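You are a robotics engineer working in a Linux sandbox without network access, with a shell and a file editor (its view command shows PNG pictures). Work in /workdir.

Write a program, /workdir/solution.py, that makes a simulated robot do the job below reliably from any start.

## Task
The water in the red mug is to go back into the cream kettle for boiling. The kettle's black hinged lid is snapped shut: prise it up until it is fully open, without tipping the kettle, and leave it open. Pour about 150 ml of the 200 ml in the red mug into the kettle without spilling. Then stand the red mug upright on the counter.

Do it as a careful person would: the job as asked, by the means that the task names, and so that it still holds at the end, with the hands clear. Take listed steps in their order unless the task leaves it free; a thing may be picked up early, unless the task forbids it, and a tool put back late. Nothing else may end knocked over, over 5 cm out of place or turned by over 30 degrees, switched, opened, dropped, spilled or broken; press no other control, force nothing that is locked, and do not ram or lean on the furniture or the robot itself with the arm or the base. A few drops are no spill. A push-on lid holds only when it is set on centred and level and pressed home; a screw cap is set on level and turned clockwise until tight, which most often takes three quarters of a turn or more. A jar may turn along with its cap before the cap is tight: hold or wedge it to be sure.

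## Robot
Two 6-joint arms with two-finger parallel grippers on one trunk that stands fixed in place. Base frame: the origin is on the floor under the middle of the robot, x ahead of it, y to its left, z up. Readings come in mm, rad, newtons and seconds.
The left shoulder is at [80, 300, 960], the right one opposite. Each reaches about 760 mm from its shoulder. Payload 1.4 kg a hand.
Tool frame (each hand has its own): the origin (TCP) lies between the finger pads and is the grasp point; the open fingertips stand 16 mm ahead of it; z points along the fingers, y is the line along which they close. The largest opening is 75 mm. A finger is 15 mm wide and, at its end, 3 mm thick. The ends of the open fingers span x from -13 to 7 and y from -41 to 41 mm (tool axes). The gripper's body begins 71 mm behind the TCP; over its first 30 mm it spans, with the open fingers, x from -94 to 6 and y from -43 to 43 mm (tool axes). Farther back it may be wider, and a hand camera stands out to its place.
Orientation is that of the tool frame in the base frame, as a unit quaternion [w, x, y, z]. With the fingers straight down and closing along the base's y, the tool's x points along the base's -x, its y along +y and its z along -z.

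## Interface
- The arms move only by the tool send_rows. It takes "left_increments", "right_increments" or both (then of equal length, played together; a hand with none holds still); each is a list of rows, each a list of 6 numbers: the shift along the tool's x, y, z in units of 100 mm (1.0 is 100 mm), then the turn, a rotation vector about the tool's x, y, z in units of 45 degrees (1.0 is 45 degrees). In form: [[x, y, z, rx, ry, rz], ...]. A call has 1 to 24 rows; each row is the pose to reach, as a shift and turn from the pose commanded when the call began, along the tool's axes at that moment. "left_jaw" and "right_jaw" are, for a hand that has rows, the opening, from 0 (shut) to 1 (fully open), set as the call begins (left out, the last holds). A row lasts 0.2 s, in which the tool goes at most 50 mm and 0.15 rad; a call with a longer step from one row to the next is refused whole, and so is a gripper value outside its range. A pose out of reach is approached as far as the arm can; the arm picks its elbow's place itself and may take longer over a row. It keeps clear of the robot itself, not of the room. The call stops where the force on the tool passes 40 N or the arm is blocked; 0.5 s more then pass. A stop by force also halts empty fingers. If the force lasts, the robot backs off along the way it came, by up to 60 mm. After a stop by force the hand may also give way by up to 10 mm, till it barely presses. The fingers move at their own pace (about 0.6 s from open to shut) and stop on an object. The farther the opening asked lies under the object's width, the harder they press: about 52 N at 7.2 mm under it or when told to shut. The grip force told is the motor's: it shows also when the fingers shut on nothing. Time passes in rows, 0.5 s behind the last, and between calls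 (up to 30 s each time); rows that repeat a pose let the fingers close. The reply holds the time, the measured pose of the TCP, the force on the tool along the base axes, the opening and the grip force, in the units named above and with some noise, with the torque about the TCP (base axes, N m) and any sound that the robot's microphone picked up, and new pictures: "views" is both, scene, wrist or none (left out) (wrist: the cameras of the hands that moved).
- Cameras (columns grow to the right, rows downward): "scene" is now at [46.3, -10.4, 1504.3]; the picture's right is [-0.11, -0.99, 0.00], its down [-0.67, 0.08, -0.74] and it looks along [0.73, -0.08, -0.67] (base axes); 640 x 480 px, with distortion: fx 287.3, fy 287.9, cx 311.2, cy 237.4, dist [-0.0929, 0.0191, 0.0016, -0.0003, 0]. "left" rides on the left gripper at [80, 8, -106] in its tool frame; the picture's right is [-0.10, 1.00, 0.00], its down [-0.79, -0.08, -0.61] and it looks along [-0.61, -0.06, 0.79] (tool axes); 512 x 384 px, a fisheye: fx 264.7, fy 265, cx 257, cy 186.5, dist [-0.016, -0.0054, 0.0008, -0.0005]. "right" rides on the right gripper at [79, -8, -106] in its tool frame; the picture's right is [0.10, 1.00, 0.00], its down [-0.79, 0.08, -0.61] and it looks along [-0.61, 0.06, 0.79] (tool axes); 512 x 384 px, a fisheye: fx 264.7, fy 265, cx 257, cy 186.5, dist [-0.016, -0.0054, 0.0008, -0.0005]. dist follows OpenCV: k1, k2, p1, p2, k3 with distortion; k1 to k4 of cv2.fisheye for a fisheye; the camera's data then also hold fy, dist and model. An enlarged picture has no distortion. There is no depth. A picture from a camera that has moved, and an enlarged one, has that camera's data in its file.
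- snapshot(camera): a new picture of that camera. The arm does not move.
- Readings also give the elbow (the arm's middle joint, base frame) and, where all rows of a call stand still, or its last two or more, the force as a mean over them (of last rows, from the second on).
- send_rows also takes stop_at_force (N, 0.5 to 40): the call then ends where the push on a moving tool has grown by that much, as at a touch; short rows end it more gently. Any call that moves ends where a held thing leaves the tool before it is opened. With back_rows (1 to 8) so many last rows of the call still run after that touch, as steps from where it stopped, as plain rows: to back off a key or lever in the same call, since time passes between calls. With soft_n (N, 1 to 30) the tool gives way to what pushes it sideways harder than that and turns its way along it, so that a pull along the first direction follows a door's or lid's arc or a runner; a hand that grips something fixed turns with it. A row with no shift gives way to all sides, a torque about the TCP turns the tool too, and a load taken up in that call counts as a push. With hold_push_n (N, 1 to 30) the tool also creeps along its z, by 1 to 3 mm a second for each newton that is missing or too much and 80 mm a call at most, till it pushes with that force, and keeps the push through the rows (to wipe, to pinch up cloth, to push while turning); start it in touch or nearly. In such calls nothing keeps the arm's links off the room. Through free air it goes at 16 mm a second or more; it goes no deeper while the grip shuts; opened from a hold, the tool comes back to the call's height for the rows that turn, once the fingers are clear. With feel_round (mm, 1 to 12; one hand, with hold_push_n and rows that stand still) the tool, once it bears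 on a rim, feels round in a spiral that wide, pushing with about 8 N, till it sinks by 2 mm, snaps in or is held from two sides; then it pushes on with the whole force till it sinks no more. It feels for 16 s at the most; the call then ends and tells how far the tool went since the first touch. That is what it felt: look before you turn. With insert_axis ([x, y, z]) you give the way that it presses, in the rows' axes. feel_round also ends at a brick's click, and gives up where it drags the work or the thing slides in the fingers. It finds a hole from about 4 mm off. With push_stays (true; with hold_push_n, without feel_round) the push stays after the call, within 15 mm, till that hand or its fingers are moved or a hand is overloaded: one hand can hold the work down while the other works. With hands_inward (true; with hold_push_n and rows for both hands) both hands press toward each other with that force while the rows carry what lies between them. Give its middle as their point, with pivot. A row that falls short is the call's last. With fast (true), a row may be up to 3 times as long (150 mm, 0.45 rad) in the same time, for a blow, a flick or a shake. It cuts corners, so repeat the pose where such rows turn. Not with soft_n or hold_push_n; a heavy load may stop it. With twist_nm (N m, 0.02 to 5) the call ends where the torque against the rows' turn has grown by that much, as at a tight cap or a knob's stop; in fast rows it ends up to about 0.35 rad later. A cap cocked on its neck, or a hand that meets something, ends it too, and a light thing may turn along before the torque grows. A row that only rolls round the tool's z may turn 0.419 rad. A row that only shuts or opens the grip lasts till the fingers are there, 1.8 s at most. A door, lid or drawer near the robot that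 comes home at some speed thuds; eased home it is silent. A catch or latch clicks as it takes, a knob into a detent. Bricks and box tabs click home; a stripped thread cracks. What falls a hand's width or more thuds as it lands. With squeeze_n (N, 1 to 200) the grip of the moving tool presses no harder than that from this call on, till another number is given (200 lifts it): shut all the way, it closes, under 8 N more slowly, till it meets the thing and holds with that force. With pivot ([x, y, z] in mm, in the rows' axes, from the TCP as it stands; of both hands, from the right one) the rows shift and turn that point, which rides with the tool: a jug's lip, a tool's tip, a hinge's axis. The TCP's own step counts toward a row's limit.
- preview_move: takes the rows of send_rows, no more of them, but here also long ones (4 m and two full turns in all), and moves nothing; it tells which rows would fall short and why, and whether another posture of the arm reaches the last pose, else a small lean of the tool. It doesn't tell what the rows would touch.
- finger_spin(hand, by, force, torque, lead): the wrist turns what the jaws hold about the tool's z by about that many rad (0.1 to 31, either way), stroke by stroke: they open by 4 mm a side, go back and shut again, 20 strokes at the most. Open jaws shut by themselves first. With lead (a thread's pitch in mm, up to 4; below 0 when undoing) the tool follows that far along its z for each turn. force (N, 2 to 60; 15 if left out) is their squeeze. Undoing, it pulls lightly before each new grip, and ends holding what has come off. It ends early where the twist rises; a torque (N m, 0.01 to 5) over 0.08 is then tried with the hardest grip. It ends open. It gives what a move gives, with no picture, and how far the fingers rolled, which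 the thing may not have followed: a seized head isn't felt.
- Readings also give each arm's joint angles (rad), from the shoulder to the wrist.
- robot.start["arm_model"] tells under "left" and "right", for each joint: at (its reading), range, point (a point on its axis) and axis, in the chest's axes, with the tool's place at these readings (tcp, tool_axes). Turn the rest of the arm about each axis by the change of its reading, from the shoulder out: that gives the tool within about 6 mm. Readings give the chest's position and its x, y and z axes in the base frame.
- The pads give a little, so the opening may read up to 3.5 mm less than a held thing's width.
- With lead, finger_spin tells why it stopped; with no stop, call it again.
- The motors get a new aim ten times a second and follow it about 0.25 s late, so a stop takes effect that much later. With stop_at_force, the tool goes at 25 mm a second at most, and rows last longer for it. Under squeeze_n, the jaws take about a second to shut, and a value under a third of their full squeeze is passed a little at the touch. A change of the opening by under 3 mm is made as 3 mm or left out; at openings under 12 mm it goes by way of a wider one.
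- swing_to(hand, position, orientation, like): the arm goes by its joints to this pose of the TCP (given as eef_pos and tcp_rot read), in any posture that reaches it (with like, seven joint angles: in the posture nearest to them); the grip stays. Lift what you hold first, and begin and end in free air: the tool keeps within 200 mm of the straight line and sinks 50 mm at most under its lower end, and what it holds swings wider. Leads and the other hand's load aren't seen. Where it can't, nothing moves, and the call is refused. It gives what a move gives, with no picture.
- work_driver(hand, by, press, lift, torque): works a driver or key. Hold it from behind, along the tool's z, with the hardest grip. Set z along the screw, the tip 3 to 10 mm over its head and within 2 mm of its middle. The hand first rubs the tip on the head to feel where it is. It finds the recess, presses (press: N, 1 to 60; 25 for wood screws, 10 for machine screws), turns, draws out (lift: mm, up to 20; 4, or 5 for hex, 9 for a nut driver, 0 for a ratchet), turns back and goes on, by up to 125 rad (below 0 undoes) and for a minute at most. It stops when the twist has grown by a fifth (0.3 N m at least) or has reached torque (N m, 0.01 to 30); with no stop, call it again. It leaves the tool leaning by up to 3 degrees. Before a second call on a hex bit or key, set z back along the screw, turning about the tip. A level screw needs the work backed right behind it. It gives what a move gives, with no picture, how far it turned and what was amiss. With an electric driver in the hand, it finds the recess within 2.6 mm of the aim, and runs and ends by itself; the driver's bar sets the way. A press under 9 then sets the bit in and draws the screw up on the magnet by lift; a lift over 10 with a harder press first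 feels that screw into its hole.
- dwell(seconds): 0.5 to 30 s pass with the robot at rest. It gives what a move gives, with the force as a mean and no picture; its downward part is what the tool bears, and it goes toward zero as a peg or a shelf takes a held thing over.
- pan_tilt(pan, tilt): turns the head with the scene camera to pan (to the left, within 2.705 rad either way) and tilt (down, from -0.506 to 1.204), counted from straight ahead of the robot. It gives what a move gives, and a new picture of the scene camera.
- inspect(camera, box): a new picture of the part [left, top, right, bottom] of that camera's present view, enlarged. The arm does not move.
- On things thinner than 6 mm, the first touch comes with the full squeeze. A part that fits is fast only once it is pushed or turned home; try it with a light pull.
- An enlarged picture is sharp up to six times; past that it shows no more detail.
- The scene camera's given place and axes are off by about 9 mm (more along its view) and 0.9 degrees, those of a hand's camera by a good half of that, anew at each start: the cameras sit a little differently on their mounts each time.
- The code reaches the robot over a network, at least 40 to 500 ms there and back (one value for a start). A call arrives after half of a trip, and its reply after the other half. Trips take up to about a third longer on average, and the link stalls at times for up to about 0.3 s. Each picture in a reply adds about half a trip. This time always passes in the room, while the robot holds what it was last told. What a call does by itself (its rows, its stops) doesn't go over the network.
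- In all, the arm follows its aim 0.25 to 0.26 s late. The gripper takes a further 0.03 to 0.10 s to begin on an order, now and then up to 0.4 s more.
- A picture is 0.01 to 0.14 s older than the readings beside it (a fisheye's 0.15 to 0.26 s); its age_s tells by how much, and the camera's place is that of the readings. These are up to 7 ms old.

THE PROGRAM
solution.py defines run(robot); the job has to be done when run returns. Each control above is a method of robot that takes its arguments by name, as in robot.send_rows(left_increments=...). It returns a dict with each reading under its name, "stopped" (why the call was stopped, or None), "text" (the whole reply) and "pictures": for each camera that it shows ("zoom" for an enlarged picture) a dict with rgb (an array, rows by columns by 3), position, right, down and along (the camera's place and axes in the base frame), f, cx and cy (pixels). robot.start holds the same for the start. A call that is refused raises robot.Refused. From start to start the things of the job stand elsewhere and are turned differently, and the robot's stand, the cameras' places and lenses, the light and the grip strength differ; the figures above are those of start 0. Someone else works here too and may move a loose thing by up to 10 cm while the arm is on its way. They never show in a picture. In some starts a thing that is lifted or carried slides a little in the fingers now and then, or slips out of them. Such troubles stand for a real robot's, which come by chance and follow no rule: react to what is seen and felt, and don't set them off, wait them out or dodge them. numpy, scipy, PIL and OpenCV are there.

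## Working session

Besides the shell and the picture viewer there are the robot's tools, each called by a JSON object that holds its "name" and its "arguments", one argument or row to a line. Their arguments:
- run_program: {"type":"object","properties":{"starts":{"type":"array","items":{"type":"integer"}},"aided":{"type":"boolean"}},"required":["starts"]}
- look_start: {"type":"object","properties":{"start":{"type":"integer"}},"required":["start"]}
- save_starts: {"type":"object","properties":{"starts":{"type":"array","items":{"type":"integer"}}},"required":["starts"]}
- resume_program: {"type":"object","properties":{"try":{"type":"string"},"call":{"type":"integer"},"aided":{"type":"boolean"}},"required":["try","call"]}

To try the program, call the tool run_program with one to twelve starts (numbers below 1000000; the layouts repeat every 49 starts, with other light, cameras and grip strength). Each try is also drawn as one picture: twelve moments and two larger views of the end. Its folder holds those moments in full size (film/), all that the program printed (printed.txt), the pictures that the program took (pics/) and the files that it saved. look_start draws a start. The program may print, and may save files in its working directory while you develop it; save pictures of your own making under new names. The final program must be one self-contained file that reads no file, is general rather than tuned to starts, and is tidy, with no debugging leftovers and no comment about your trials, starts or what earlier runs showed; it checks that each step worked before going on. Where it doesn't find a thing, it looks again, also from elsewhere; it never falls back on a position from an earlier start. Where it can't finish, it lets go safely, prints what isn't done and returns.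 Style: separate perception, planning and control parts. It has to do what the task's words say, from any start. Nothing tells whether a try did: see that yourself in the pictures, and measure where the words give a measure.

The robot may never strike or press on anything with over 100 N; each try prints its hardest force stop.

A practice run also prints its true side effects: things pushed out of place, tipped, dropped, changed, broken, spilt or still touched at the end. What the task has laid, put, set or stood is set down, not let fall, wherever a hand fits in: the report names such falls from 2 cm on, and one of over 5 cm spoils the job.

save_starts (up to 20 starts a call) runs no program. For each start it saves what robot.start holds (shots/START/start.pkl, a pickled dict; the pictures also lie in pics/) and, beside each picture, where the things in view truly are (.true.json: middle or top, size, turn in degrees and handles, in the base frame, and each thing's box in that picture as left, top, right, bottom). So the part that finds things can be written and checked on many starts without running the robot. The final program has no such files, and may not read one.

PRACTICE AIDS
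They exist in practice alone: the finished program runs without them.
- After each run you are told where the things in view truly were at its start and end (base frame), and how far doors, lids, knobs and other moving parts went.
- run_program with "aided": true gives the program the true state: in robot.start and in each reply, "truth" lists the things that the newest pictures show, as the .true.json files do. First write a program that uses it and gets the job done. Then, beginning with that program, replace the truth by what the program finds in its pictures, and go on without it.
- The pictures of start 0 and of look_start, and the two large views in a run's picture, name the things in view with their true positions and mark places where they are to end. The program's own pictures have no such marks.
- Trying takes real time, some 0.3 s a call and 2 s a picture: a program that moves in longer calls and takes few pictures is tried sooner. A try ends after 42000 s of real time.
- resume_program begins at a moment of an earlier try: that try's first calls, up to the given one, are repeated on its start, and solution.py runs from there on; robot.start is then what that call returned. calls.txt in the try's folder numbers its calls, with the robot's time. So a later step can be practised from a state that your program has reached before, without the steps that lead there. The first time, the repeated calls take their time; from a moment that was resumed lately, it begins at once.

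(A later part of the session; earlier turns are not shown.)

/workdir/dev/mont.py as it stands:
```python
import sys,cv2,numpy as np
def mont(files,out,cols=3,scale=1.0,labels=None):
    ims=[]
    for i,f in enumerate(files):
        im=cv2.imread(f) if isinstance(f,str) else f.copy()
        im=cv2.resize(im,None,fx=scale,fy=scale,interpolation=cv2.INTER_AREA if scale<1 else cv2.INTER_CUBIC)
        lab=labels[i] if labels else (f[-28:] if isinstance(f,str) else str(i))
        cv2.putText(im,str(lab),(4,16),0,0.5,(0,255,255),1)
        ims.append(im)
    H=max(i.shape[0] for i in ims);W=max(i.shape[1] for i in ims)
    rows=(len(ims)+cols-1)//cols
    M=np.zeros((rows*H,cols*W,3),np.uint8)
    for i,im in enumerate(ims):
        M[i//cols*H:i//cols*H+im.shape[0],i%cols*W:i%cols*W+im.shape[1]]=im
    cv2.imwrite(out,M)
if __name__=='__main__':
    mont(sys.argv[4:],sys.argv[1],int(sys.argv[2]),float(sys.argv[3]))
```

View /workdir/out/m1.png

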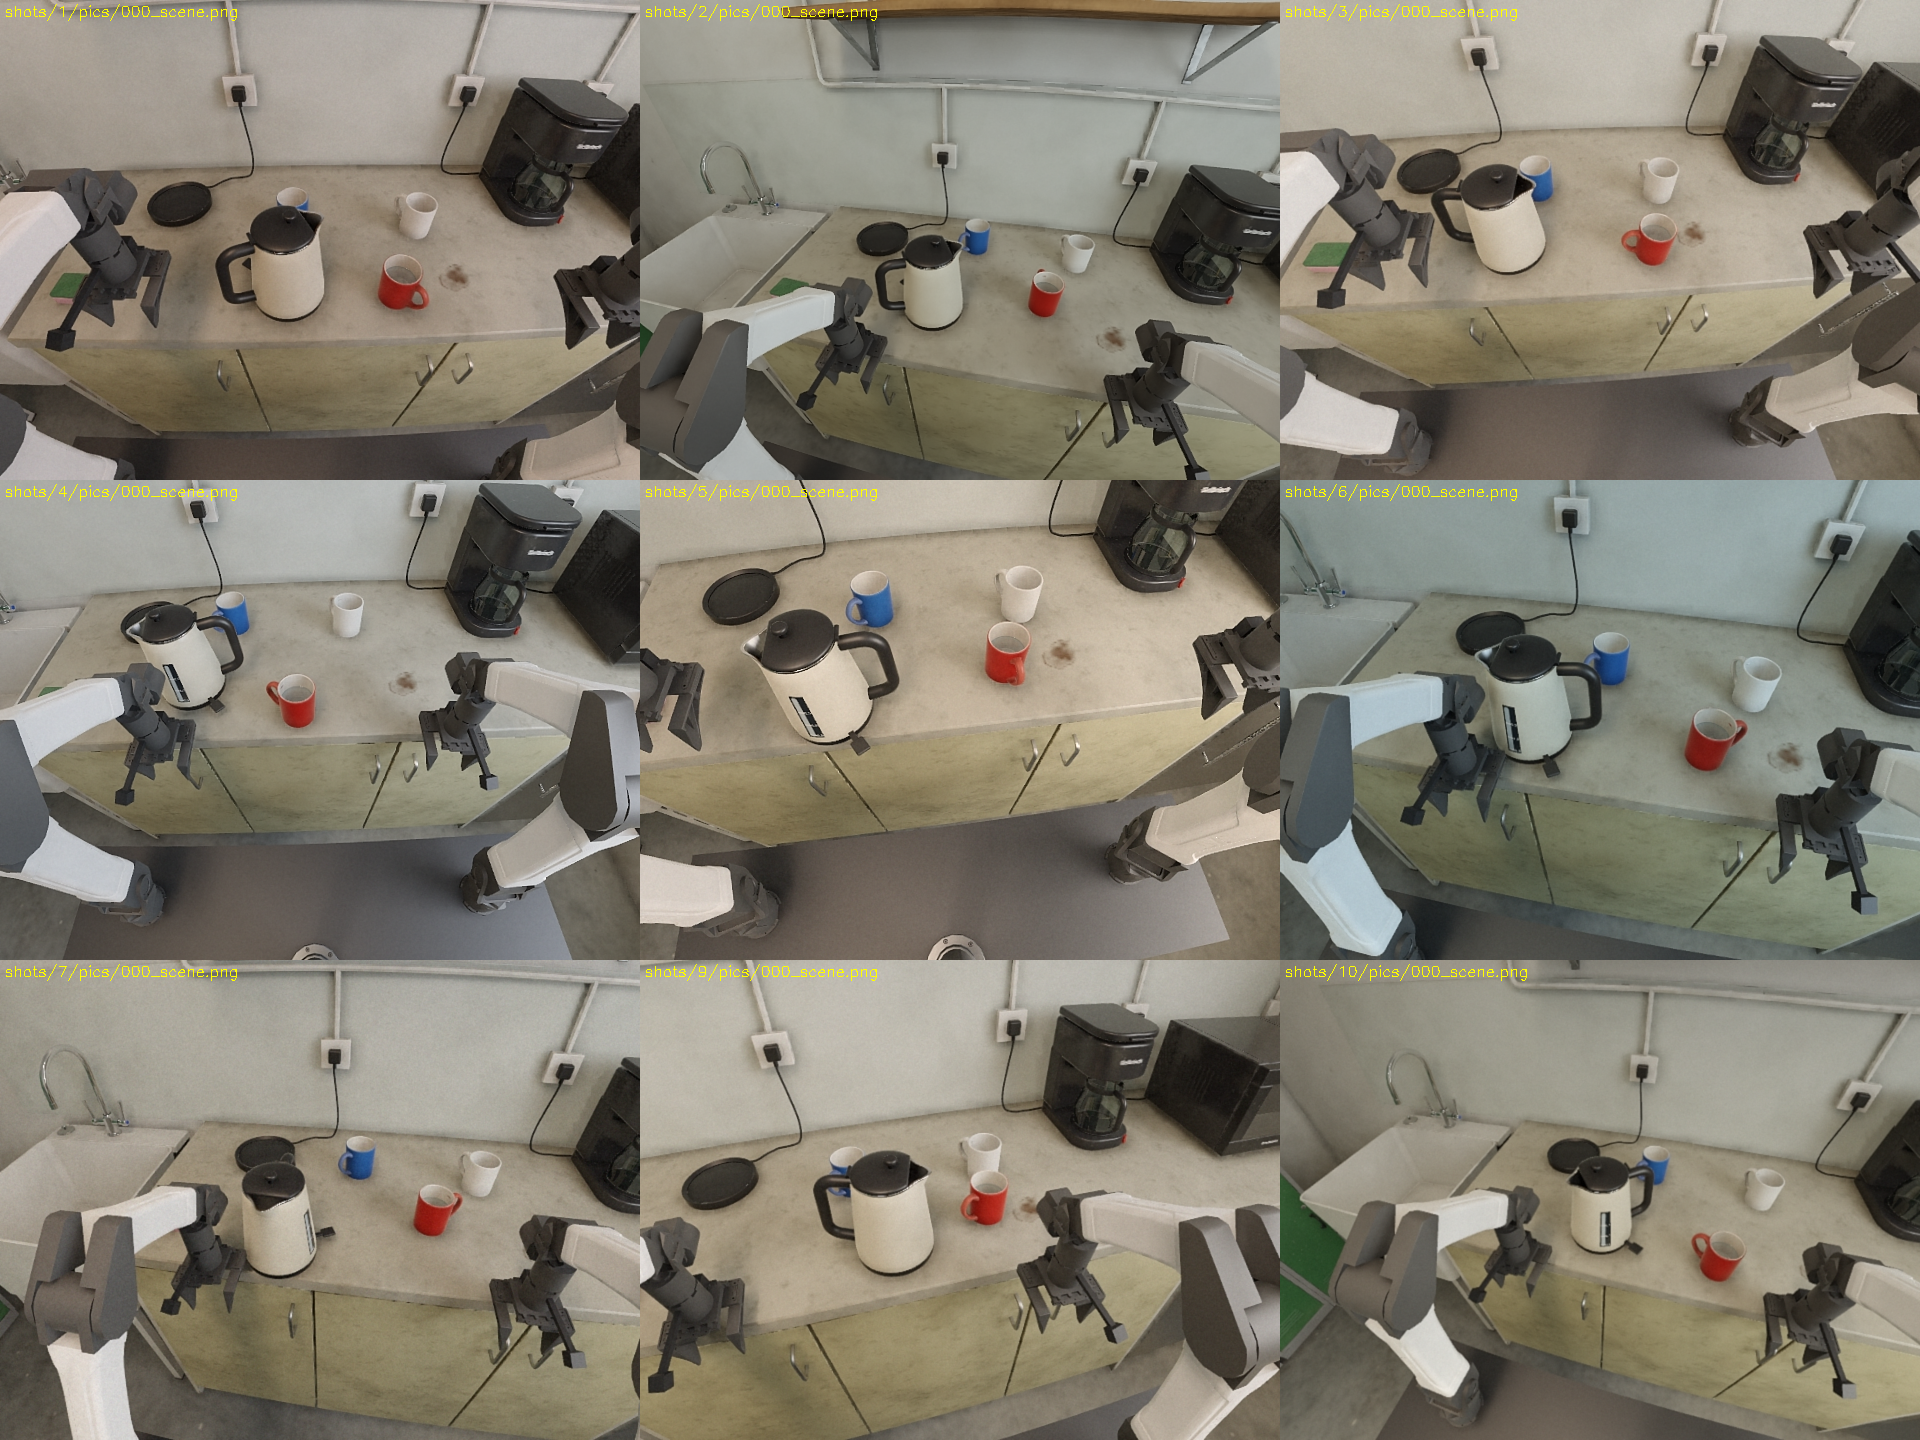

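View /workdir/out/m2.png

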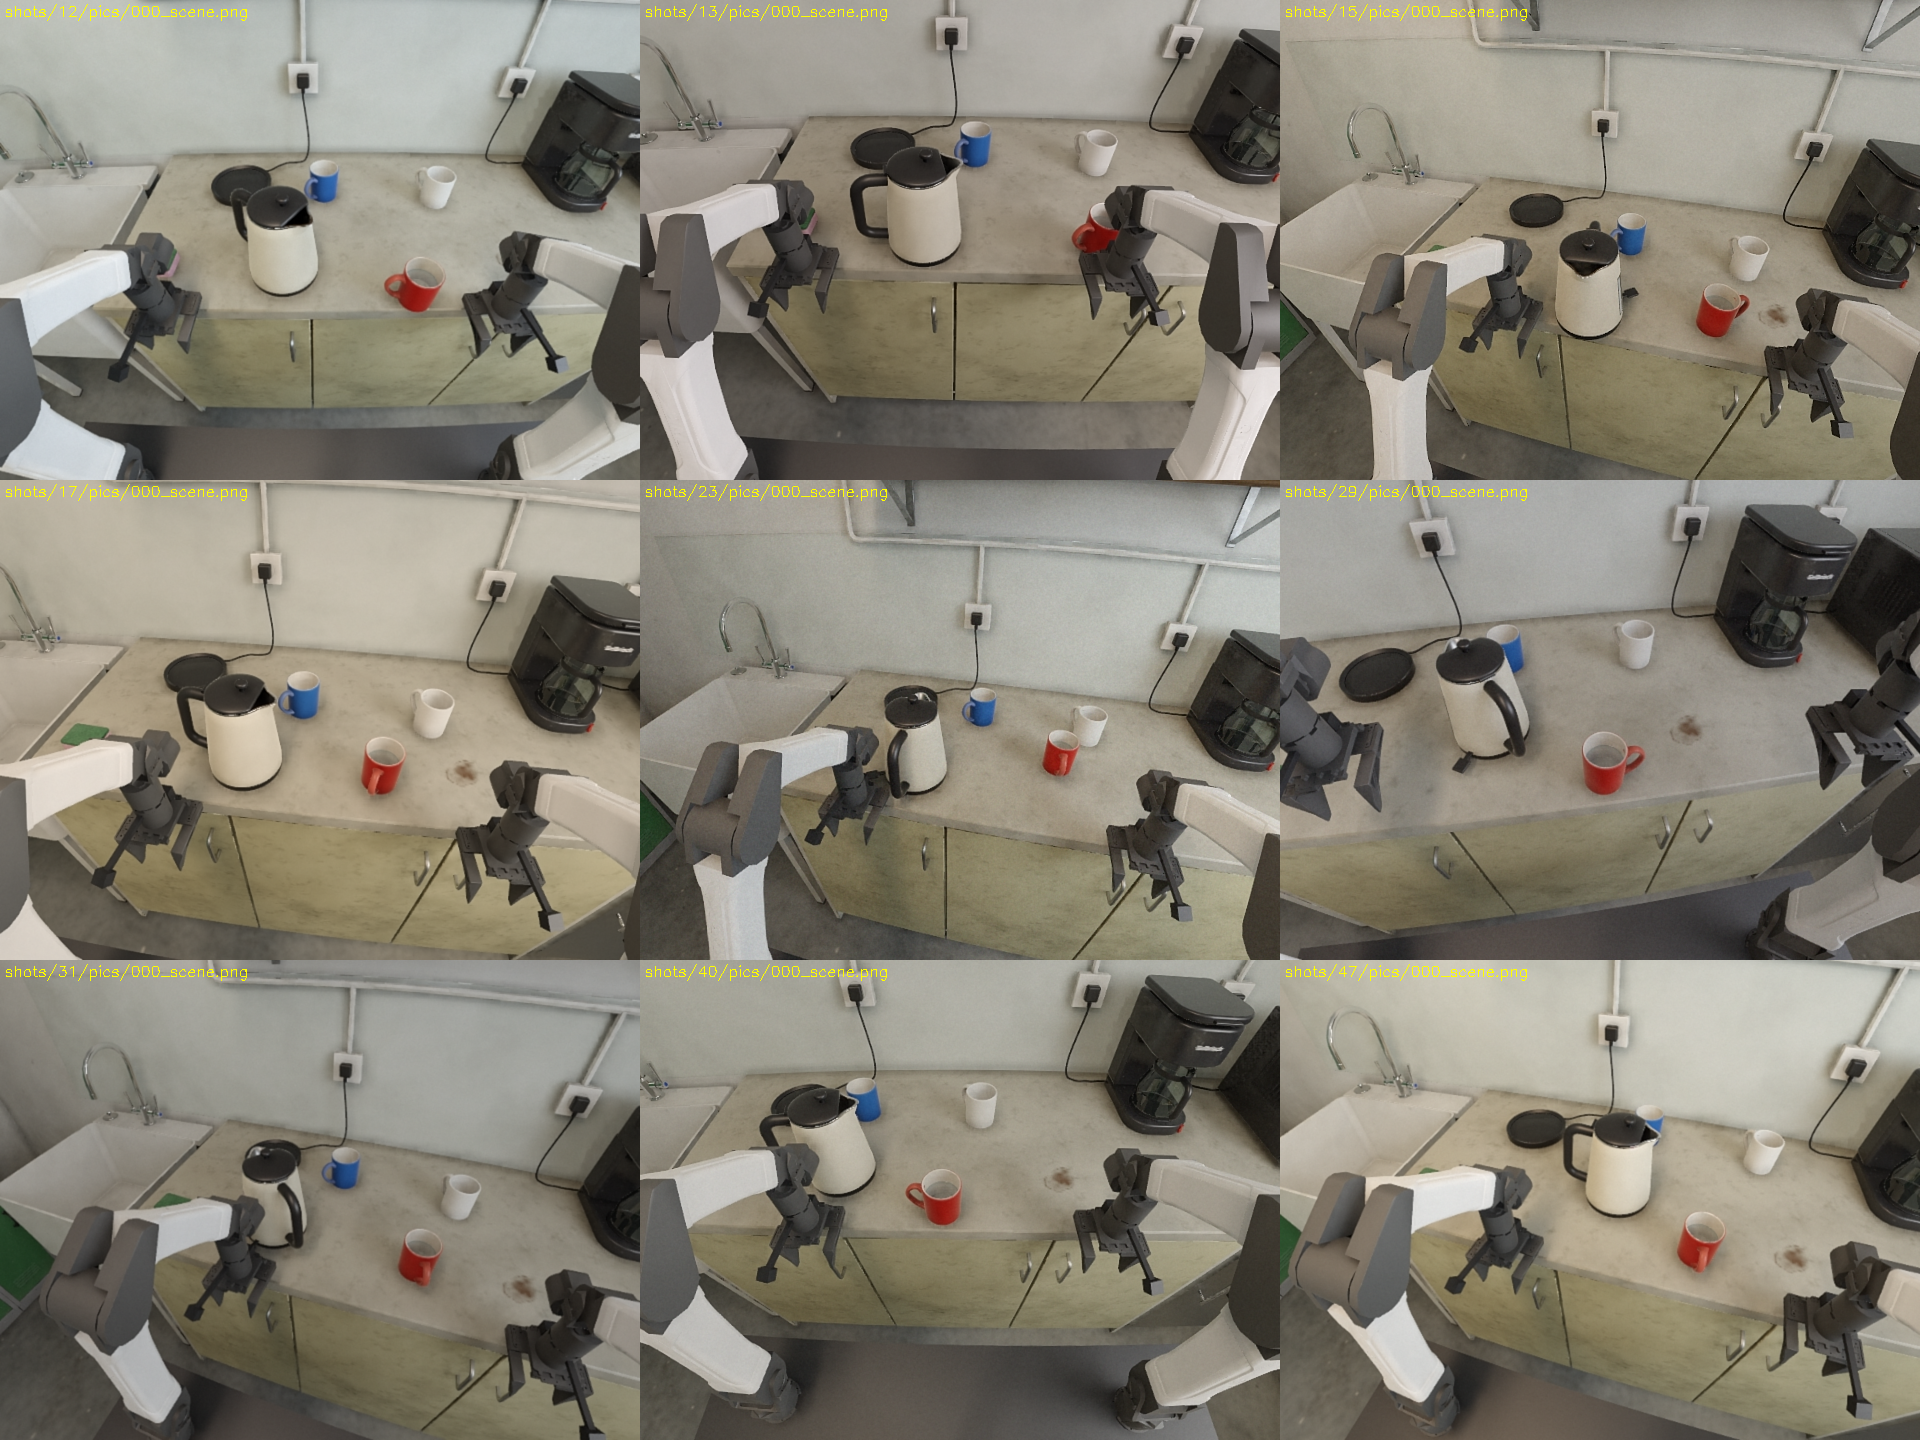

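```bash
cd /workdir; cat > dev/summ.py <<'E'
import json,pickle,glob,numpy as np
for s in range(49):
    t=json.load(open(f'shots/{s}/pics/000_scene.true.json'))
    d=pickle.load(open(f'shots/{s}/start.pkl','rb'))
    T={x['name']:x for x in t['things']}
    k=T.get('kettle');l=T.get('kettle lid');c=T.get('tea counter')
    ms=[(x['centre'][:2],x['yaw']) for x in t['things'] if x['name']=='mug']
    print(s,'K',l['centre'][:2],k['yaw'],'M',ms,'C',c['top'][:2],'ch',d['chest position'][2],'cam',d['pictures']['scene']['position'][2], round(d['pictures']['scene']['f']))
E
python3 dev/summ.py; cat shots/2/pics/000_scene.true.json; python3 -c "
import pickle
d=pickle.load(open('shots/2/start.pkl','rb'));print(d['text']);print(d['arm_model'])"
```

```text
0 K [580.0, 157.0] 127.0 M [([578.0, -57.0], 64.0)] C [510.0, 100.0] ch 959.9 cam 1504.3 287
1 K [446.0, 49.0] 115.0 M [([415.0, -198.0], -146.0), ([649.0, 50.0], 136.0), ([649.0, -270.0], 38.0)] C [510.0, 0.0] ch 959.9 cam 1498.6 319
2 K [541.0, 171.0] 120.0 M [([618.0, -118.0], 11.0)] C [560.0, 50.0] ch 959.9 cam 1515.3 288
3 K [464.0, 148.0] 88.0 M [([426.0, -161.0], 92.0), ([630.0, 100.0], 136.0)] C [510.0, 50.0] ch 960.2 cam 1489.7 302
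4 K [541.0, 279.0] -78.0 M [([448.0, 37.0], 62.0)] C [560.0, 100.0] ch 959.9 cam 1484.1 309
5 K [401.0, 175.0] -89.0 M [([433.0, -167.0], -172.0)] C [510.0, 50.0] ch 959.9 cam 1476.9 350
6 K [498.0, 212.0] -87.0 M [([507.0, -141.0], -66.0), ([687.0, -220.0], 38.0), ([687.0, 100.0], 136.0)] C [560.0, 50.0] ch 960.0 cam 1494.0 376
7 K [551.0, 188.0] -2.0 M [([683.0, -161.0], -63.0), ([850.0, -273.0], 38.0)] C [660.0, -50.0] ch 959.9 cam 1506.0 353
8 K [544.0, 208.0] 121.0 M [([478.0, -73.0], 82.0)] C [560.0, 100.0] ch 960.0 cam 1509.0 328
9 K [545.0, -31.0] 77.0 M [([578.0, -229.0], 115.0), ([739.0, -270.0], 38.0), ([739.0, 50.0], 136.0)] C [610.0, 0.0] ch 959.9 cam 1502.3 371
10 K [516.0, 146.0] -56.0 M [([479.0, -130.0], 65.0), ([750.0, -263.0], 38.0)] C [560.0, -50.0] ch 960.1 cam 1499.7 292
11 K [542.0, 172.0] 100.0 M [([557.0, -120.0], 23.0)] C [560.0, 50.0] ch 960.1 cam 1494.0 286
12 K [493.0, 74.0] 55.0 M [([409.0, -200.0], 93.0)] C [560.0, -150.0] ch 960.2 cam 1497.4 315
13 K [565.0, 78.0] 103.0 M [([547.0, -282.0], 111.0), ([850.0, -346.0], 38.0)] C [660.0, -150.0] ch 960.1 cam 1495.6 368
14 K [576.0, 90.0] 54.0 M [([628.0, -237.0], 109.0)] C [660.0, -50.0] ch 960.1 cam 1507.3 316
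15 K [535.0, 145.0] 7.0 M [([572.0, -157.0], -66.0), ([780.0, -220.0], 38.0), ([780.0, 100.0], 136.0)] C [660.0, 50.0] ch 959.9 cam 1510.9 334
16 K [581.0, 45.0] 95.0 M [([608.0, -178.0], -55.0)] C [510.0, 0.0] ch 960.1 cam 1499.3 337
17 K [544.0, 193.0] 83.0 M [([514.0, -95.0], 161.0), ([725.0, -220.0], 38.0)] C [610.0, 50.0] ch 960.0 cam 1503.0 353
18 K [525.0, 163.0] -173.0 M [([570.0, -132.0], 84.0), ([707.0, -220.0], 38.0)] C [560.0, 50.0] ch 960.0 cam 1489.7 329
19 K [598.0, 156.0] 134.0 M [([700.0, -208.0], -68.0), ([850.0, -288.0], 38.0)] C [660.0, -150.0] ch 960.0 cam 1498.7 350
20 K [581.0, 94.0] 143.0 M [([559.0, -180.0], 90.0)] C [560.0, 0.0] ch 960.0 cam 1507.2 282
21 K [547.0, 150.0] 80.0 M [([520.0, -120.0], -143.0), ([750.0, -197.0], 38.0)] C [560.0, -50.0] ch 959.9 cam 1505.2 289
22 K [556.0, 123.0] 90.0 M [([539.0, -120.0], 180.0)] C [510.0, 50.0] ch 960.1 cam 1504.4 369
23 K [597.0, 210.0] 178.0 M [([681.0, -152.0], 179.0)] C [660.0, -50.0] ch 960.0 cam 1514.0 318
24 K [569.0, 244.0] -175.0 M [([446.0, -32.0], -105.0)] C [560.0, 50.0] ch 959.8 cam 1504.2 350
25 K [609.0, 172.0] -101.0 M [([528.0, -149.0], 82.0)] C [660.0, -50.0] ch 959.9 cam 1502.7 295
26 K [499.0, 187.0] -96.0 M [([433.0, -128.0], -105.0), ([714.0, -220.0], 38.0)] C [560.0, 50.0] ch 959.8 cam 1488.7 290
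27 K [551.0, 63.0] 101.0 M [([425.0, -213.0], -88.0), ([750.0, -292.0], 38.0)] C [560.0, -150.0] ch 960.1 cam 1498.0 324
28 K [464.0, 196.0] -77.0 M [([573.0, -169.0], -123.0), ([719.0, -220.0], 38.0)] C [560.0, 50.0] ch 960.1 cam 1487.7 317
29 K [531.0, 119.0] -149.0 M [([385.0, -111.0], -87.0)] C [510.0, 50.0] ch 959.9 cam 1493.4 350
30 K [564.0, 144.0] 98.0 M [([601.0, -130.0], 60.0), ([786.0, -220.0], 38.0)] C [660.0, 50.0] ch 960.0 cam 1495.4 335
31 K [536.0, 295.0] -132.0 M [([492.0, -59.0], -166.0)] C [560.0, 50.0] ch 960.0 cam 1503.9 322
32 K [559.0, 178.0] 69.0 M [([625.0, -174.0], -128.0), ([803.0, -220.0], 38.0)] C [660.0, 50.0] ch 960.0 cam 1510.7 317
33 K [526.0, 219.0] -128.0 M [([455.0, -131.0], 28.0), ([750.0, -223.0], 38.0)] C [560.0, 0.0] ch 960.0 cam 1502.3 348
34 K [589.0, 116.0] -79.0 M [([501.0, -134.0], -38.0)] C [560.0, 50.0] ch 959.9 cam 1501.4 342
35 K [554.0, 135.0] 82.0 M [([642.0, -160.0], 98.0), ([791.0, -320.0], 38.0)] C [660.0, -50.0] ch 960.1 cam 1492.6 283
36 K [512.0, 57.0] 19.0 M [([555.0, -196.0], -130.0)] C [510.0, 0.0] ch 960.0 cam 1505.0 351
37 K [566.0, 143.0] 33.0 M [([586.0, -198.0], 15.0)] C [660.0, -50.0] ch 959.9 cam 1514.0 311
38 K [507.0, 163.0] -73.0 M [([495.0, -251.0], 160.0), ([753.0, -270.0], 38.0)] C [610.0, 0.0] ch 959.9 cam 1514.9 281
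39 K [597.0, 110.0] -48.0 M [([693.0, -224.0], -78.0), ([850.0, -294.0], 38.0)] C [660.0, -150.0] ch 959.9 cam 1494.6 301
40 K [539.0, 282.0] 102.0 M [([431.0, 51.0], 85.0)] C [560.0, 100.0] ch 959.9 cam 1486.7 316
41 K [562.0, 184.0] -162.0 M [([643.0, -117.0], 103.0)] C [610.0, 0.0] ch 960.2 cam 1493.1 320
42 K [505.0, 152.0] 56.0 M [([636.0, -200.0], 14.0)] C [610.0, 0.0] ch 960.0 cam 1498.3 335
43 K [519.0, 122.0] 135.0 M [([484.0, -207.0], -107.0), ([750.0, -286.0], 38.0)] C [560.0, -150.0] ch 960.0 cam 1499.8 376
44 K [569.0, 167.0] 2.0 M [([649.0, -170.0], 116.0)] C [660.0, -50.0] ch 960.0 cam 1515.1 292
45 K [538.0, 119.0] -89.0 M [([594.0, -216.0], -10.0), ([750.0, -303.0], 38.0)] C [560.0, -150.0] ch 960.0 cam 1511.3 333
46 K [581.0, 12.0] 68.0 M [([575.0, -270.0], 70.0), ([791.0, -320.0], 38.0)] C [660.0, -50.0] ch 959.7 cam 1506.1 295
47 K [604.0, 123.0] 90.0 M [([461.0, -81.0], -177.0)] C [560.0, 50.0] ch 960.0 cam 1496.4 330
48 K [541.0, 193.0] -153.0 M [([594.0, -80.0], -163.0)] C [510.0, 100.0] ch 960.0 cam 1488.4 290
{"time_s": 0.0, "things": [{"name": "kettle lid", "centre": [541.0, 171.0, 1099.0], "handles": [[549.0, 157.0, 1122.0]], "moves": "turns", "axis": [-0.87, -0.5, 0.0], "pivot": [513.0, 221.0, 1099.0], "now": -0.0, "shut_open": [0.0, 82.0], "box": [262, 235, 314, 268]}, {"name": "mug", "centre": [618.0, -118.0, 947.0], "size": [116.0, 78.0, 95.0], "yaw": 11.0, "tilt": 0, "foot_top_z": [900.0, 995.0], "handles": [[670.0, -108.0, 955.0]], "box": [388, 269, 425, 317]}, {"name": "kettle", "centre": [527.0, 195.0, 998.0], "size": [219.0, 156.0, 196.0], "yaw": 120.0, "tilt": 0, "foot_top_z": [900.0, 1096.0], "handles": [[481.0, 277.0, 1013.0]], "box": [235, 238, 323, 332]}, {"name": "tea counter", "top": [560.0, 50.0, 900.0], "size": [1200.0, 300.0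], "yaw": -90.0}, {"name": "sponge", "centre": [500.0, 580.0, 916.0], "corners": [[467.0, 537.0, 929.0], [527.0, 533.0, 903.0], [533.0, 623.0, 903.0], [473.0, 627.0, 903.0]], "top_z": 932.0, "box": [129, 277, 169, 299]}, {"name": "left tea cupboard door", "centre": [395.0, 445.0, 477.0], "handles": [[351.0, 255.0, 740.0]], "moves": "turns", "axis": [0.0, 0.0, -1.0], "pivot": [384.0, 679.0, 0.0], "now": 0.0, "shut_open": [0.0, 100.0], "box": [122, 341, 283, 459]}]}clock: 0.0
left_eef_pos: [302.4, 300.3, 887.4]
left_tcp_rot: [-0.007, 0.005, 1.0, 0.004]
left_force: [0.0, -1.8, 0.4]
left_moment: [0.03, -0.03, -0.03]
left_width: 75.0
left_grasp_force: 0.0
left_joint angles: [0.005, 0.136, 0.0, 2.058, 0.962, 1.58, -0.005]
left_elbow: [115.9, 300.1, 1222.0]
right_eef_pos: [305.7, -302.2, 883.9]
right_tcp_rot: [0.0, 0.003, 1.0, -0.004]
right_force: [0.3, 0.3, 0.2]
right_moment: [-0.01, 0.02, -0.01]
right_width: 75.0
right_grasp_force: 0.0
right_joint angles: [-0.003, 0.14, 0.0, 2.066, 0.935, 1.58, 0.002]
right_elbow: [117.0, -300.1, 1221.1]
chest position: [-0.0, 0.0, 959.9]
chest axes: [[1.0, 0.0, 0.0], [0.0, 1.0, 0.0], [0.0, 0.0, 1.0]]
head pan, tilt: [0.19, 0.623]
{'left': {'at': [0.00559, 0.13631, 0.0, 2.05844, 0.9615, 1.5797, -0.00454], 'range': [[-2.58309, 3.01942], [-1.53589, 2.05949], [0.0, 0.0], [0.03491, 3.05433], [-1.53589, 1.53589], [0.03491, 3.10669], [-2.05949, 2.05949]], 'point': [[60.0, 300.0, -40.9], [80.0, 299.9, 0.0], [80.0, 299.9, 0.0], [115.9, 299.7, 261.6], [349.8, 298.3, 167.1], [388.2, 298.2, 92.6], [348.2, 298.7, 57.8]], 'axis': [[0.0, 0.0, -1.0], [0.0056, 1.0, 0.0], [0.0, 0.0, 0.0], [0.0056, 1.0, 0.0], [0.0056, 1.0, 0.0], [0.9999, -0.0056, -0.0146], [0.0145, -0.0089, 0.9999]], 'slides': [False, False, False, False, False, False, False], 'tcp': [302.3, 300.3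, -72.5], 'tool_axes': [[-0.9998, 0.0101, 0.0146], [0.0102, 0.9999, 0.0088], [-0.0145, 0.0089, -0.9999]]}, 'right': {'at': [-0.00297, 0.14032, 0.0, 2.06595, 0.93515, 1.57952, 0.00175], 'range': [[-2.58309, 3.01942], [-1.53589, 2.05949], [0.0, 0.0], [0.03491, 3.05433], [-1.53589, 1.53589], [0.03491, 3.10669], [-2.05949, 2.05949]], 'point': [[60.0, -300.0, -40.9], [80.0, -300.0, 0.0], [80.0, -300.0, 0.0], [116.9, -300.1, 261.4], [349.7, -300.8, 164.3], [389.2, -301.0, 90.3], [349.7, -301.2, 55.0]], 'axis': [[0.0, 0.0, 1.0], [0.0029, 1.0, 0.0], [0.0, 0.0, 0.0], [0.0029, 1.0, 0.0], [0.0029, 1.0, 0.0], [-1.0, 0.0029, -0.0001], [0.0001, -0.0087, -1.0]], 'slides': [False, False, False, False, False, False, False], 'tcp': [305.7, -302.1, -76.0], 'tool_axes': [[-1.0, 0.0047, -0.0002], [0.0047, 1.0, -0.0087], [0.0001, -0.0087, -1.0]]}}
```

```bash
cd /workdir; cat > solution.py <<'E'
import numpy as np, os, time
def run(robot):
    print(os.getcwd(), os.listdir('.'))
    print(robot.start.keys())
    T={t['name']:t for t in robot.start['truth'][::-1]} if isinstance(robot.start['truth'],list) else robot.start['truth']
    print(robot.start['truth'])
    for n in ('kettle','mug','kettle lid'):
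        l,t,r,b=T[n]['box']; cx,cy=(l+r)/2,(t+b)/2; h=max((b-t)*0.65,(r-l)*0.65*0.75,40); w=h*4/3
        t0=time.time()
        rep=robot.inspect(camera='scene',box=[int(cx-w),int(cy-h),int(cx+w),int(cy+h)])
        print(time.time()-t0,{k:v for k,v in rep.items() if k not in('pictures','truth')})
        p=rep['pictures']['zoom']; print({k:(v if k!='rgb' else v.shape) for k,v in p.items()})
    rep=robot.inspect(camera='scene',box=[0,230,200,380])
    rep=robot.inspect(camera='left',box=[150,120,370,285])
    rep=robot.send_rows(left_increments=[[0,0,-0.2,0,0,0],[0,0,-0.4,0,0,0]],left_jaw=0.0,views='wrist')
    print(rep['text']); print(rep.keys())
    rep=robot.preview_move(left_increments=[[-3,0,-0.2,0,0,0],[-6,0,-0.4,0,0,0]])
    print(rep)
    rep=robot.dwell(seconds=1)
    print(rep['text'])
    rep=robot.snapshot(camera='left')
    print(rep['text'])
    rep=robot.pan_tilt(pan=0.2,tilt=0.8)
    print(rep['text'])
E
```

```text
(no output)
```

{"name": "run_program", "arguments": {
  "starts": [5],
  "aided": true
}}

```text
start 5: the program crashed; ended at 0 s after 0 calls; force stops 0; side effects: none; picture: runs/005_start5/film.png
truly, at the start (base frame, mm): kettle lid middle [401.0, 175.0, 1099.0], turned to -0.0 degrees (shut 0.0, open 82.0); mug middle [433.0, -167.0, 947.0], turned -172.0 degrees; kettle middle [400.0, 147.0, 998.0], turned -89.0 degrees; tea counter top [510.0, 50.0, 900.0], turned -90.0 degrees; sponge middle [450.0, 580.0, 916.0]; kettle switch middle [304.0, 121.0, 922.0], turned to -0.0 degrees (shut 0.0, open 14.0)
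truly, at the end (base frame, mm): kettle lid middle [401.0, 175.0, 1099.0], turned to -0.0 degrees (shut 0.0, open 82.0); mug middle [433.0, -167.0, 947.0], turned -172.0 degrees; kettle middle [400.0, 147.0, 998.0], turned -89.0 degrees; tea counter top [510.0, 50.0, 900.0], turned -90.0 degrees; sponge middle [450.0, 580.0, 916.0]; kettle switch middle [304.0, 121.0, 922.0], turned to -0.0 degrees (shut 0.0, open 14.0)
truly, parts that move: kettle lid turns from 0 (shut) to 82 (open) degrees: -0 at the start, -0 to -0 on the way, -0 at the end; kettle switch turns from 0 (shut) to 14 (open) degrees: -0 at the start, -0 to -0 on the way, -0 at the end
/workdir/runs/005_start5 ['.link', 'solution.py', 'printed.txt', 'pics']
dict_keys(['stopped', 'text', 'clock', 'left_eef_pos', 'left_tcp_rot', 'left_force', 'left_moment', 'left_width', 'left_grasp_force', 'left_joint angles', 'left_elbow', 'right_eef_pos', 'right_tcp_rot', 'right_force', 'right_moment', 'right_width', 'right_grasp_force', 'right_joint angles', 'right_elbow', 'chest position', 'chest axes', 'head pan, tilt', 'truth', 'pictures', 'arm_model'])
[{'name': 'kettle lid', 'centre': [401.0, 175.0, 1099.0], 'handles': [[400.0, 191.0, 1122.0]], 'moves': 'turns', 'axis': [1.0, 0.01, 0.0], 'pivot': [401.0, 117.0, 1099.0], 'now': -0.0, 'shut_open': [0.0, 82.0]}, {'name': 'mug', 'centre': [433.0, -167.0, 947.0], 'size': [116.0, 78.0, 95.0], 'yaw': -172.0, 'tilt': 0, 'foot_top_z': [900.0, 995.0], 'handles': [[380.0, -175.0, 955.0]]}, {'name': 'kettle', 'centre': [400.0, 147.0, 998.0], 'size': [219.0, 156.0, 196.0], 'yaw': -89.0, 'tilt': 0, 'foot_top_z': [900.0, 1096.0], 'handles': [[402.0, 53.0, 1013.0]]}, {'name': 'tea counter', 'top': [510.0, 50.0, 900.0], 'size': [1200.0, 300.0], 'yaw': -90.0}, {'name': 'sponge',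 'centre': [450.0, 580.0, 916.0], 'corners': [[417.0, 537.0, 929.0], [477.0, 533.0, 903.0], [483.0, 623.0, 903.0], [423.0, 627.0, 903.0]], 'top_z': 932.0}, {'name': 'kettle switch', 'centre': [304.0, 121.0, 922.0], 'handles': [[300.0, 119.0, 926.0]], 'moves': 'turns', 'axis': [0.51, -0.86, 0.0], 'pivot': [338.0, 141.0, 922.0], 'now': -0.0, 'shut_open': [0.0, 14.0]}]
Traceback (most recent call last):
  File "solution.py", line 8, in run
    l,t,r,b=T[n]['box']; cx,cy=(l+r)/2,(t+b)/2; h=max((b-t)*0.65,(r-l)*0.65*0.75,40); w=h*4/3
            ~~~~^^^^^^^
KeyError: 'box'
```

```bash
cd /workdir; cat > dev/base.py <<'E'
import numpy as np, cv2, pickle, time
from scipy.spatial.transform import Rotation as Rot

def unit(v):
    v=np.asarray(v,float); return v/np.linalg.norm(v)
def quat_to_mat(q): return Rot.from_quat([q[1],q[2],q[3],q[0]]).as_matrix()
def mat_to_quat(R):
    x,y,z,w=Rot.from_matrix(R).as_quat(); return [float(w),float(x),float(y),float(z)]
def rv(v): return Rot.from_rotvec(v).as_matrix()
def logr(R): return Rot.from_matrix(R).as_rotvec()

class Camera:
    def __init__(s,p):
        s.rgb=p.get('rgb'); s.pos=np.array(p['position'],float)
        s.R=np.array([p['right'],p['down'],p['along']],float).T
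        s.f=p['f']; s.fy=p.get('fy',p['f']); s.cx=p['cx']; s.cy=p['cy']
        s.dist=np.array(p.get('dist',[0]*5),float); s.fish=p.get('model')=='fisheye'
    def project(s,P):
        c=(np.asarray(P,float)-s.pos)@s.R
        if s.fish:
            r=np.hypot(c[...,0],c[...,1])+1e-9; t=np.arctan2(r,c[...,2]); k=s.dist; t2=t*t
            d=t*(1+t2*(k[0]+t2*(k[1]+t2*(k[2]+t2*k[3]))))/r
            x,y=c[...,0]*d,c[...,1]*d
        else:
            x,y=c[...,0]/c[...,2],c[...,1]/c[...,2]; k1,k2,p1,p2,k3=s.dist; r2=x*x+y*y
            g=1+r2*(k1+r2*(k2+r2*k3))
            x,y=x*g+2*p1*x*y+p2*(r2+2*x*x),y*g+p1*(r2+2*y*y)+2*p2*x*y
        return np.stack([x*s.f+s.cx,y*s.fy+s.cy],-1)
    def rays(s,uv):
        uv=np.asarray(uv,float); x0,y0=(uv[...,0]-s.cx)/s.f,(uv[...,1]-s.cy)/s.fy
        if s.fish:
            d=np.hypot(x0,y0)+1e-9; t=d.copy(); k=s.dist
            for _ in range(8):
                t2=t*t; t=d/(1+t2*(k[0]+t2*(k[1]+t2*(k[2]+t2*k[3]))))
            c=np.stack([np.sin(t)*x0/d,np.sin(t)*y0/d,np.cos(t)],-1)
        else:
            k1,k2,p1,p2,k3=s.dist; x,y=x0,y0
            for _ in range(12):
                r2=x*x+y*y; g=1+r2*(k1+r2*(k2+r2*k3))
                x,y=(x0-2*p1*x*y-p2*(r2+2*x*x))/g,(y0-p1*(r2+2*y*y)-2*p2*x*y)/g
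            c=np.stack([x,y,np.ones_like(x)],-1); c/=np.linalg.norm(c,axis=-1,keepdims=True)
        return c@s.R.T
    def on_level(s,uv,z):
        d=s.rays(uv); return s.pos+d*((z-s.pos[2])/d[...,2])[...,None]

def zoom_on(robot,cam,name,P,half):
    c=cam.project(P); h=half*cam.f/np.linalg.norm(np.array(P)-cam.pos); w=h*4/3
    return robot.inspect(camera=name,box=[int(c[0]-w),int(c[1]-h),int(c[0]+w),int(c[1]+h)])
E
cat dev/base.py > solution.py; cat >> solution.py <<'E'
def run(robot):
    T={t['name']:t for t in robot.start['truth'][::-1]}
    cam=Camera(robot.start['pictures']['scene'])
    for n,h in (('kettle',150),('mug',75),('kettle lid',80)):
        t0=time.time()
        rep=zoom_on(robot,cam,'scene',T[n]['centre'],h)
        print(time.time()-t0,{k:v for k,v in rep.items() if k not in('pictures','truth')})
        p=rep['pictures']['zoom']; print({k:(v if k!='rgb' else v.shape) for k,v in p.items()})
    rep=zoom_on(robot,cam,'scene',np.array(robot.start['left_eef_pos'])+[0,0,70],130)
    rep=robot.inspect(camera='left',box=[150,120,370,285])
    rep=robot.send_rows(left_increments=[[0,0,-0.2,0,0,0],[0,0,-0.4,0,0,0]],left_jaw=0.0,views='wrist')
    print(rep['text']); print(rep.keys())
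    rep=robot.preview_move(left_increments=[[-3,0,-0.2,0,0,0],[-6,0,-0.4,0,0,0]])
    print(rep)
    rep=robot.dwell(seconds=1)
    print(rep['text'])
    rep=robot.snapshot(camera='left')
    print(rep['text'])
    rep=robot.pan_tilt(pan=0.2,tilt=0.8)
    print(rep['text'])
E
```

```text
(no output)
```

{"name": "run_program", "arguments": {
  "starts": [17],
  "aided": true
}}

```text
start 17: the program ran to its end; ended at 5 s after 10 calls; force stops 0; side effects: none; picture: runs/006_start17/film.png
truly, at the start (base frame, mm): kettle lid middle [544.0, 193.0, 1099.0], turned to -0.0 degrees (shut 0.0, open 82.0); mug middle [514.0, -95.0, 947.0], turned 161.0 degrees; kettle middle [548.0, 221.0, 998.0], turned 83.0 degrees; tea counter top [610.0, 50.0, 900.0], turned -90.0 degrees; sponge middle [550.0, 580.0, 916.0]; mug middle [725.0, -220.0, 947.0], turned 38.0 degrees
truly, at the end (base frame, mm): kettle lid middle [544.0, 193.0, 1099.0], turned to -0.0 degrees (shut 0.0, open 82.0); mug middle [514.0, -95.0, 947.0], turned 161.0 degrees; kettle middle [548.0, 221.0, 998.0], turned 83.0 degrees; tea counter top [610.0, 50.0, 900.0], turned -90.0 degrees; sponge middle [550.0, 580.0, 916.0]; mug middle [725.0, -220.0, 947.0], turned 38.0 degrees
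truly, parts that move: kettle lid turns from 0 (shut) to 82 (open) degrees: -0 at the start, -0 to -0 on the way, -0 at the end
', 'centre': [544.0, 193.0, 1099.0], 'handles': [[542.0, 177.0, 1122.0]], 'moves': 'turns', 'axis': [-0.99, 0.13, 0.0], 'pivot': [552.0, 251.0, 1099.0], 'now': -0.0, 'shut_open': [0.0, 82.0]}, {'name': 'mug', 'centre': [514.0, -95.0, 947.0], 'size': [116.0, 78.0, 95.0], 'yaw': 161.0, 'tilt': 0, 'foot_top_z': [900.0, 995.0], 'handles': [[463.0, -78.0, 955.0]]}, {'name': 'kettle', 'centre': [548.0, 221.0, 998.0], 'size': [219.0, 156.0, 196.0], 'yaw': 83.0, 'tilt': 0, 'foot_top_z': [900.0, 1096.0], 'handles': [[560.0, 314.0, 1013.0]]}, {'name': 'tea counter', 'top': [610.0, 50.0, 900.0], 'size': [1200.0, 300.0], 'yaw': -90.0}, {'name': 'sponge', 'centre': [550.0, 580.0, 916.0], 'corners': [[517.0, 537.0, 929.0], [577.0, 533.0, 903.0], [583.0, 623.0, 903.0], [523.0, 627.0, 903.0]], 'top_z': 932.0}, {'name': 'mug', 'centre': [725.0, -220.0, 947.0], 'size': [116.0, 78.0, 95.0], 'yaw': 38.0, 'tilt': 0, 'foot_top_z': [900.0, 995.0], 'handles': [[767.0, -187.0, 955.0]]}], 'pictures': {}}
clock: 3.4
left_eef_pos: [304.4, 298.2, 919.1]
left_tcp_rot: [-0.003, 0.005, 1.0, -0.002]
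left_force: [0.6, 0.0, -2.4]
left_mean force: [-0.13, -0.08, -2.0]
left_moment: [0.0, -0.07, 0.0]
left_width: 0.0
left_grasp_force: 42.5
left_joint angles: [0.005, 0.098, 0.0, 1.967, 1.082, 1.567, -0.005]
left_elbow: [105.9, 300.0, 1222.8]
right_eef_pos: [309.1, -298.7, 884.7]
right_tcp_rot: [0.008, -0.005, 1.0, 0.0]
right_force: [1.0, -0.7, 0.5]
right_mean force: [0.31, 0.16, 0.04]
right_moment: [0.01, 0.02, 0.03]
right_width: 75.0
right_grasp_force: 0.1
right_joint angles: [0.005, 0.136, 0.0, 2.063, 0.927, 1.571, -0.003]
right_elbow: [116.0, -300.1, 1222.0]
chest position: [0.0, -0.1, 960.0]
chest axes: [[1.0, 0.0, 0.0], [0.0, 1.0, 0.0], [0.0, 0.0, 1.0]]
head pan, tilt: [0.12, 0.752]
taken
clock: 4.6
left_eef_pos: [304.5, 298.2, 919.2]
left_tcp_rot: [-0.003, 0.005, 1.0, -0.002]
left_force: [-0.9, 0.0, -1.3]
left_moment: [0.0, -0.01, -0.03]
left_width: 0.0
left_grasp_force: 41.9
left_joint angles: [0.005, 0.098, 0.0, 1.967, 1.082, 1.567, -0.005]
left_elbow: [105.9, 300.0, 1222.8]
right_eef_pos: [309.1, -298.7, 884.7]
right_tcp_rot: [0.008, -0.005, 1.0, 0.0]
right_force: [0.2, -0.3, 0.2]
right_moment: [-0.01, 0.01, 0.02]
right_width: 75.0
right_grasp_force: 0.1
right_joint angles: [0.005, 0.136, 0.0, 2.063, 0.927, 1.571, -0.003]
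right_elbow: [116.0, -300.1, 1222.0]
chest position: [0.0, -0.1, 960.0]
chest axes: [[1.0, 0.0, 0.0], [0.0, 1.0, 0.0], [0.0, 0.0, 1.0]]
head pan, tilt: [0.201, 0.801]
```

```bash
cd /workdir; R=runs/006_start17; ls $R $R/pics; cat $R/calls.txt; sed -e "s/'truth': \[.*\]}\]/TRUTH/" $R/printed.txt | cut -c1-700 | grep -v -E '^(right_|chest|left_joint|left_elbow)' | head -60; python3 dev/mont.py out/m1.png 2 1 $R/pics/*zoom*.png
```

```text
runs/006_start17:
calls.txt
film
film.png
pics
printed.txt
solution.py

runs/006_start17/pics:
000_left.json
000_left.png
000_right.json
000_right.png
000_scene.json
000_scene.png
001_zoom.json
001_zoom.png
002_zoom.json
002_zoom.png
003_zoom.json
003_zoom.png
004_zoom.json
004_zoom.png
005_zoom.json
005_zoom.png
006_left.json
006_left.png
009_left.json
009_left.png
010_scene.json
010_scene.png
1 0.1 s inspect
2 0.2 s inspect
3 0.3 s inspect
4 0.5 s inspect
5 0.6 s inspect
6 1.6 s send_rows
7 1.8 s preview_move
8 3.4 s dwell
9 3.4 s snapshot
10 4.6 s pan_tilt
0.7832348346710205 {'stopped': None, 'text': '3.29 times; it has an f, cx and cy of its own', '3.29 times; it has an f, cx and cy of its own': ''}
{'position': array([  45.5,   11. , 1503. ]), 'right': array([ 0.1194, -0.9928,  0.    ]), 'down': array([-0.6783, -0.0816, -0.7302]), 'along': array([ 0.725 ,  0.0872, -0.6832]), 'f': 1161.8, 'cx': 564.4, 'cy': 224.9, 'age_s': 0.136, 'rgb': (480, 640, 3)}
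0.6827056407928467 {'stopped': None, 'text': '6.53 times; it has an f, cx and cy of its own', '6.53 times; it has an f, cx and cy of its own': ''}
{'position': array([  45.5,   11. , 1503. ]), 'right': array([ 0.1194, -0.9928,  0.    ]), 'down': array([-0.6783, -0.0816, -0.7302]), 'along': array([ 0.725 ,  0.0872, -0.6832]), 'f': 2301.8, 'cx': -201.4, 'cy': -74.4, 'age_s': 0.132, 'rgb': (480, 640, 3)}
0.6676301956176758 {'stopped': None, 'text': '5.57 times; it has an f, cx and cy of its own', '5.57 times; it has an f, cx and cy of its own': ''}
{'position': array([  45.5,   11. , 1503. ]), 'right': array([ 0.1194, -0.9928,  0.    ]), 'down': array([-0.6783, -0.0816, -0.7302]), 'along': array([ 0.725 ,  0.0872, -0.6832]), 'f': 1964.2, 'cx': 691.2, 'cy': 420.7, 'age_s': 0.138, 'rgb': (480, 640, 3)}
clock: 1.6
left_eef_pos: [304.4, 297.9, 919.1]
left_tcp_rot: [-0.003, 0.006, 1.0, -0.002]
left_force: [-1.1, 0.3, -3.3]
left_moment: [-0.05, -0.07, -0.08]
left_width: 0.0
left_grasp_force: 42.4
left joints allow a turn about the tool's z of: [2.094, -2.094]
head pan, tilt: [0.12, 0.752]
dict_keys(['stopped', 'text', 'clock', 'left_eef_pos', 'left_tcp_rot', 'left_force', 'left_moment', 'left_width', 'left_grasp_force', 'left_joint angles', 'left_elbow', 'right_eef_pos', 'right_tcp_rot', 'right_force', 'right_moment', 'right_width', 'right_grasp_force', 'right_joint angles', 'right_elbow', "left joints allow a turn about the tool's z of", 'chest position', 'chest axes', 'head pan, tilt', 'truth', 'pictures'])
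{'stopped': None, 'text': 'left hand would fall short: row 1, 2 (row 1: joint 4 at its end (1 is at the shoulder); short by 116.0 mm and 0.0 rad; no clear posture reaches the last pose from here)', 'left hand would fall short': 'row 1, 2 (row 1: joint 4 at its end (1 is at the shoulder); short by 116.0 mm and 0.0 rad; no clear posture reaches the last pose from here)', TRUTH, 'pictures': {}}
clock: 3.4
left_eef_pos: [304.4, 298.2, 919.1]
left_tcp_rot: [-0.003, 0.005, 1.0, -0.002]
left_force: [0.6, 0.0, -2.4]
left_mean force: [-0.13, -0.08, -2.0]
left_moment: [0.0, -0.07, 0.0]
left_width: 0.0
left_grasp_force: 42.5
head pan, tilt: [0.12, 0.752]
taken
clock: 4.6
left_eef_pos: [304.5, 298.2, 919.2]
left_tcp_rot: [-0.003, 0.005, 1.0, -0.002]
left_force: [-0.9, 0.0, -1.3]
left_moment: [0.0, -0.01, -0.03]
left_width: 0.0
left_grasp_force: 41.9
head pan, tilt: [0.201, 0.801]
```

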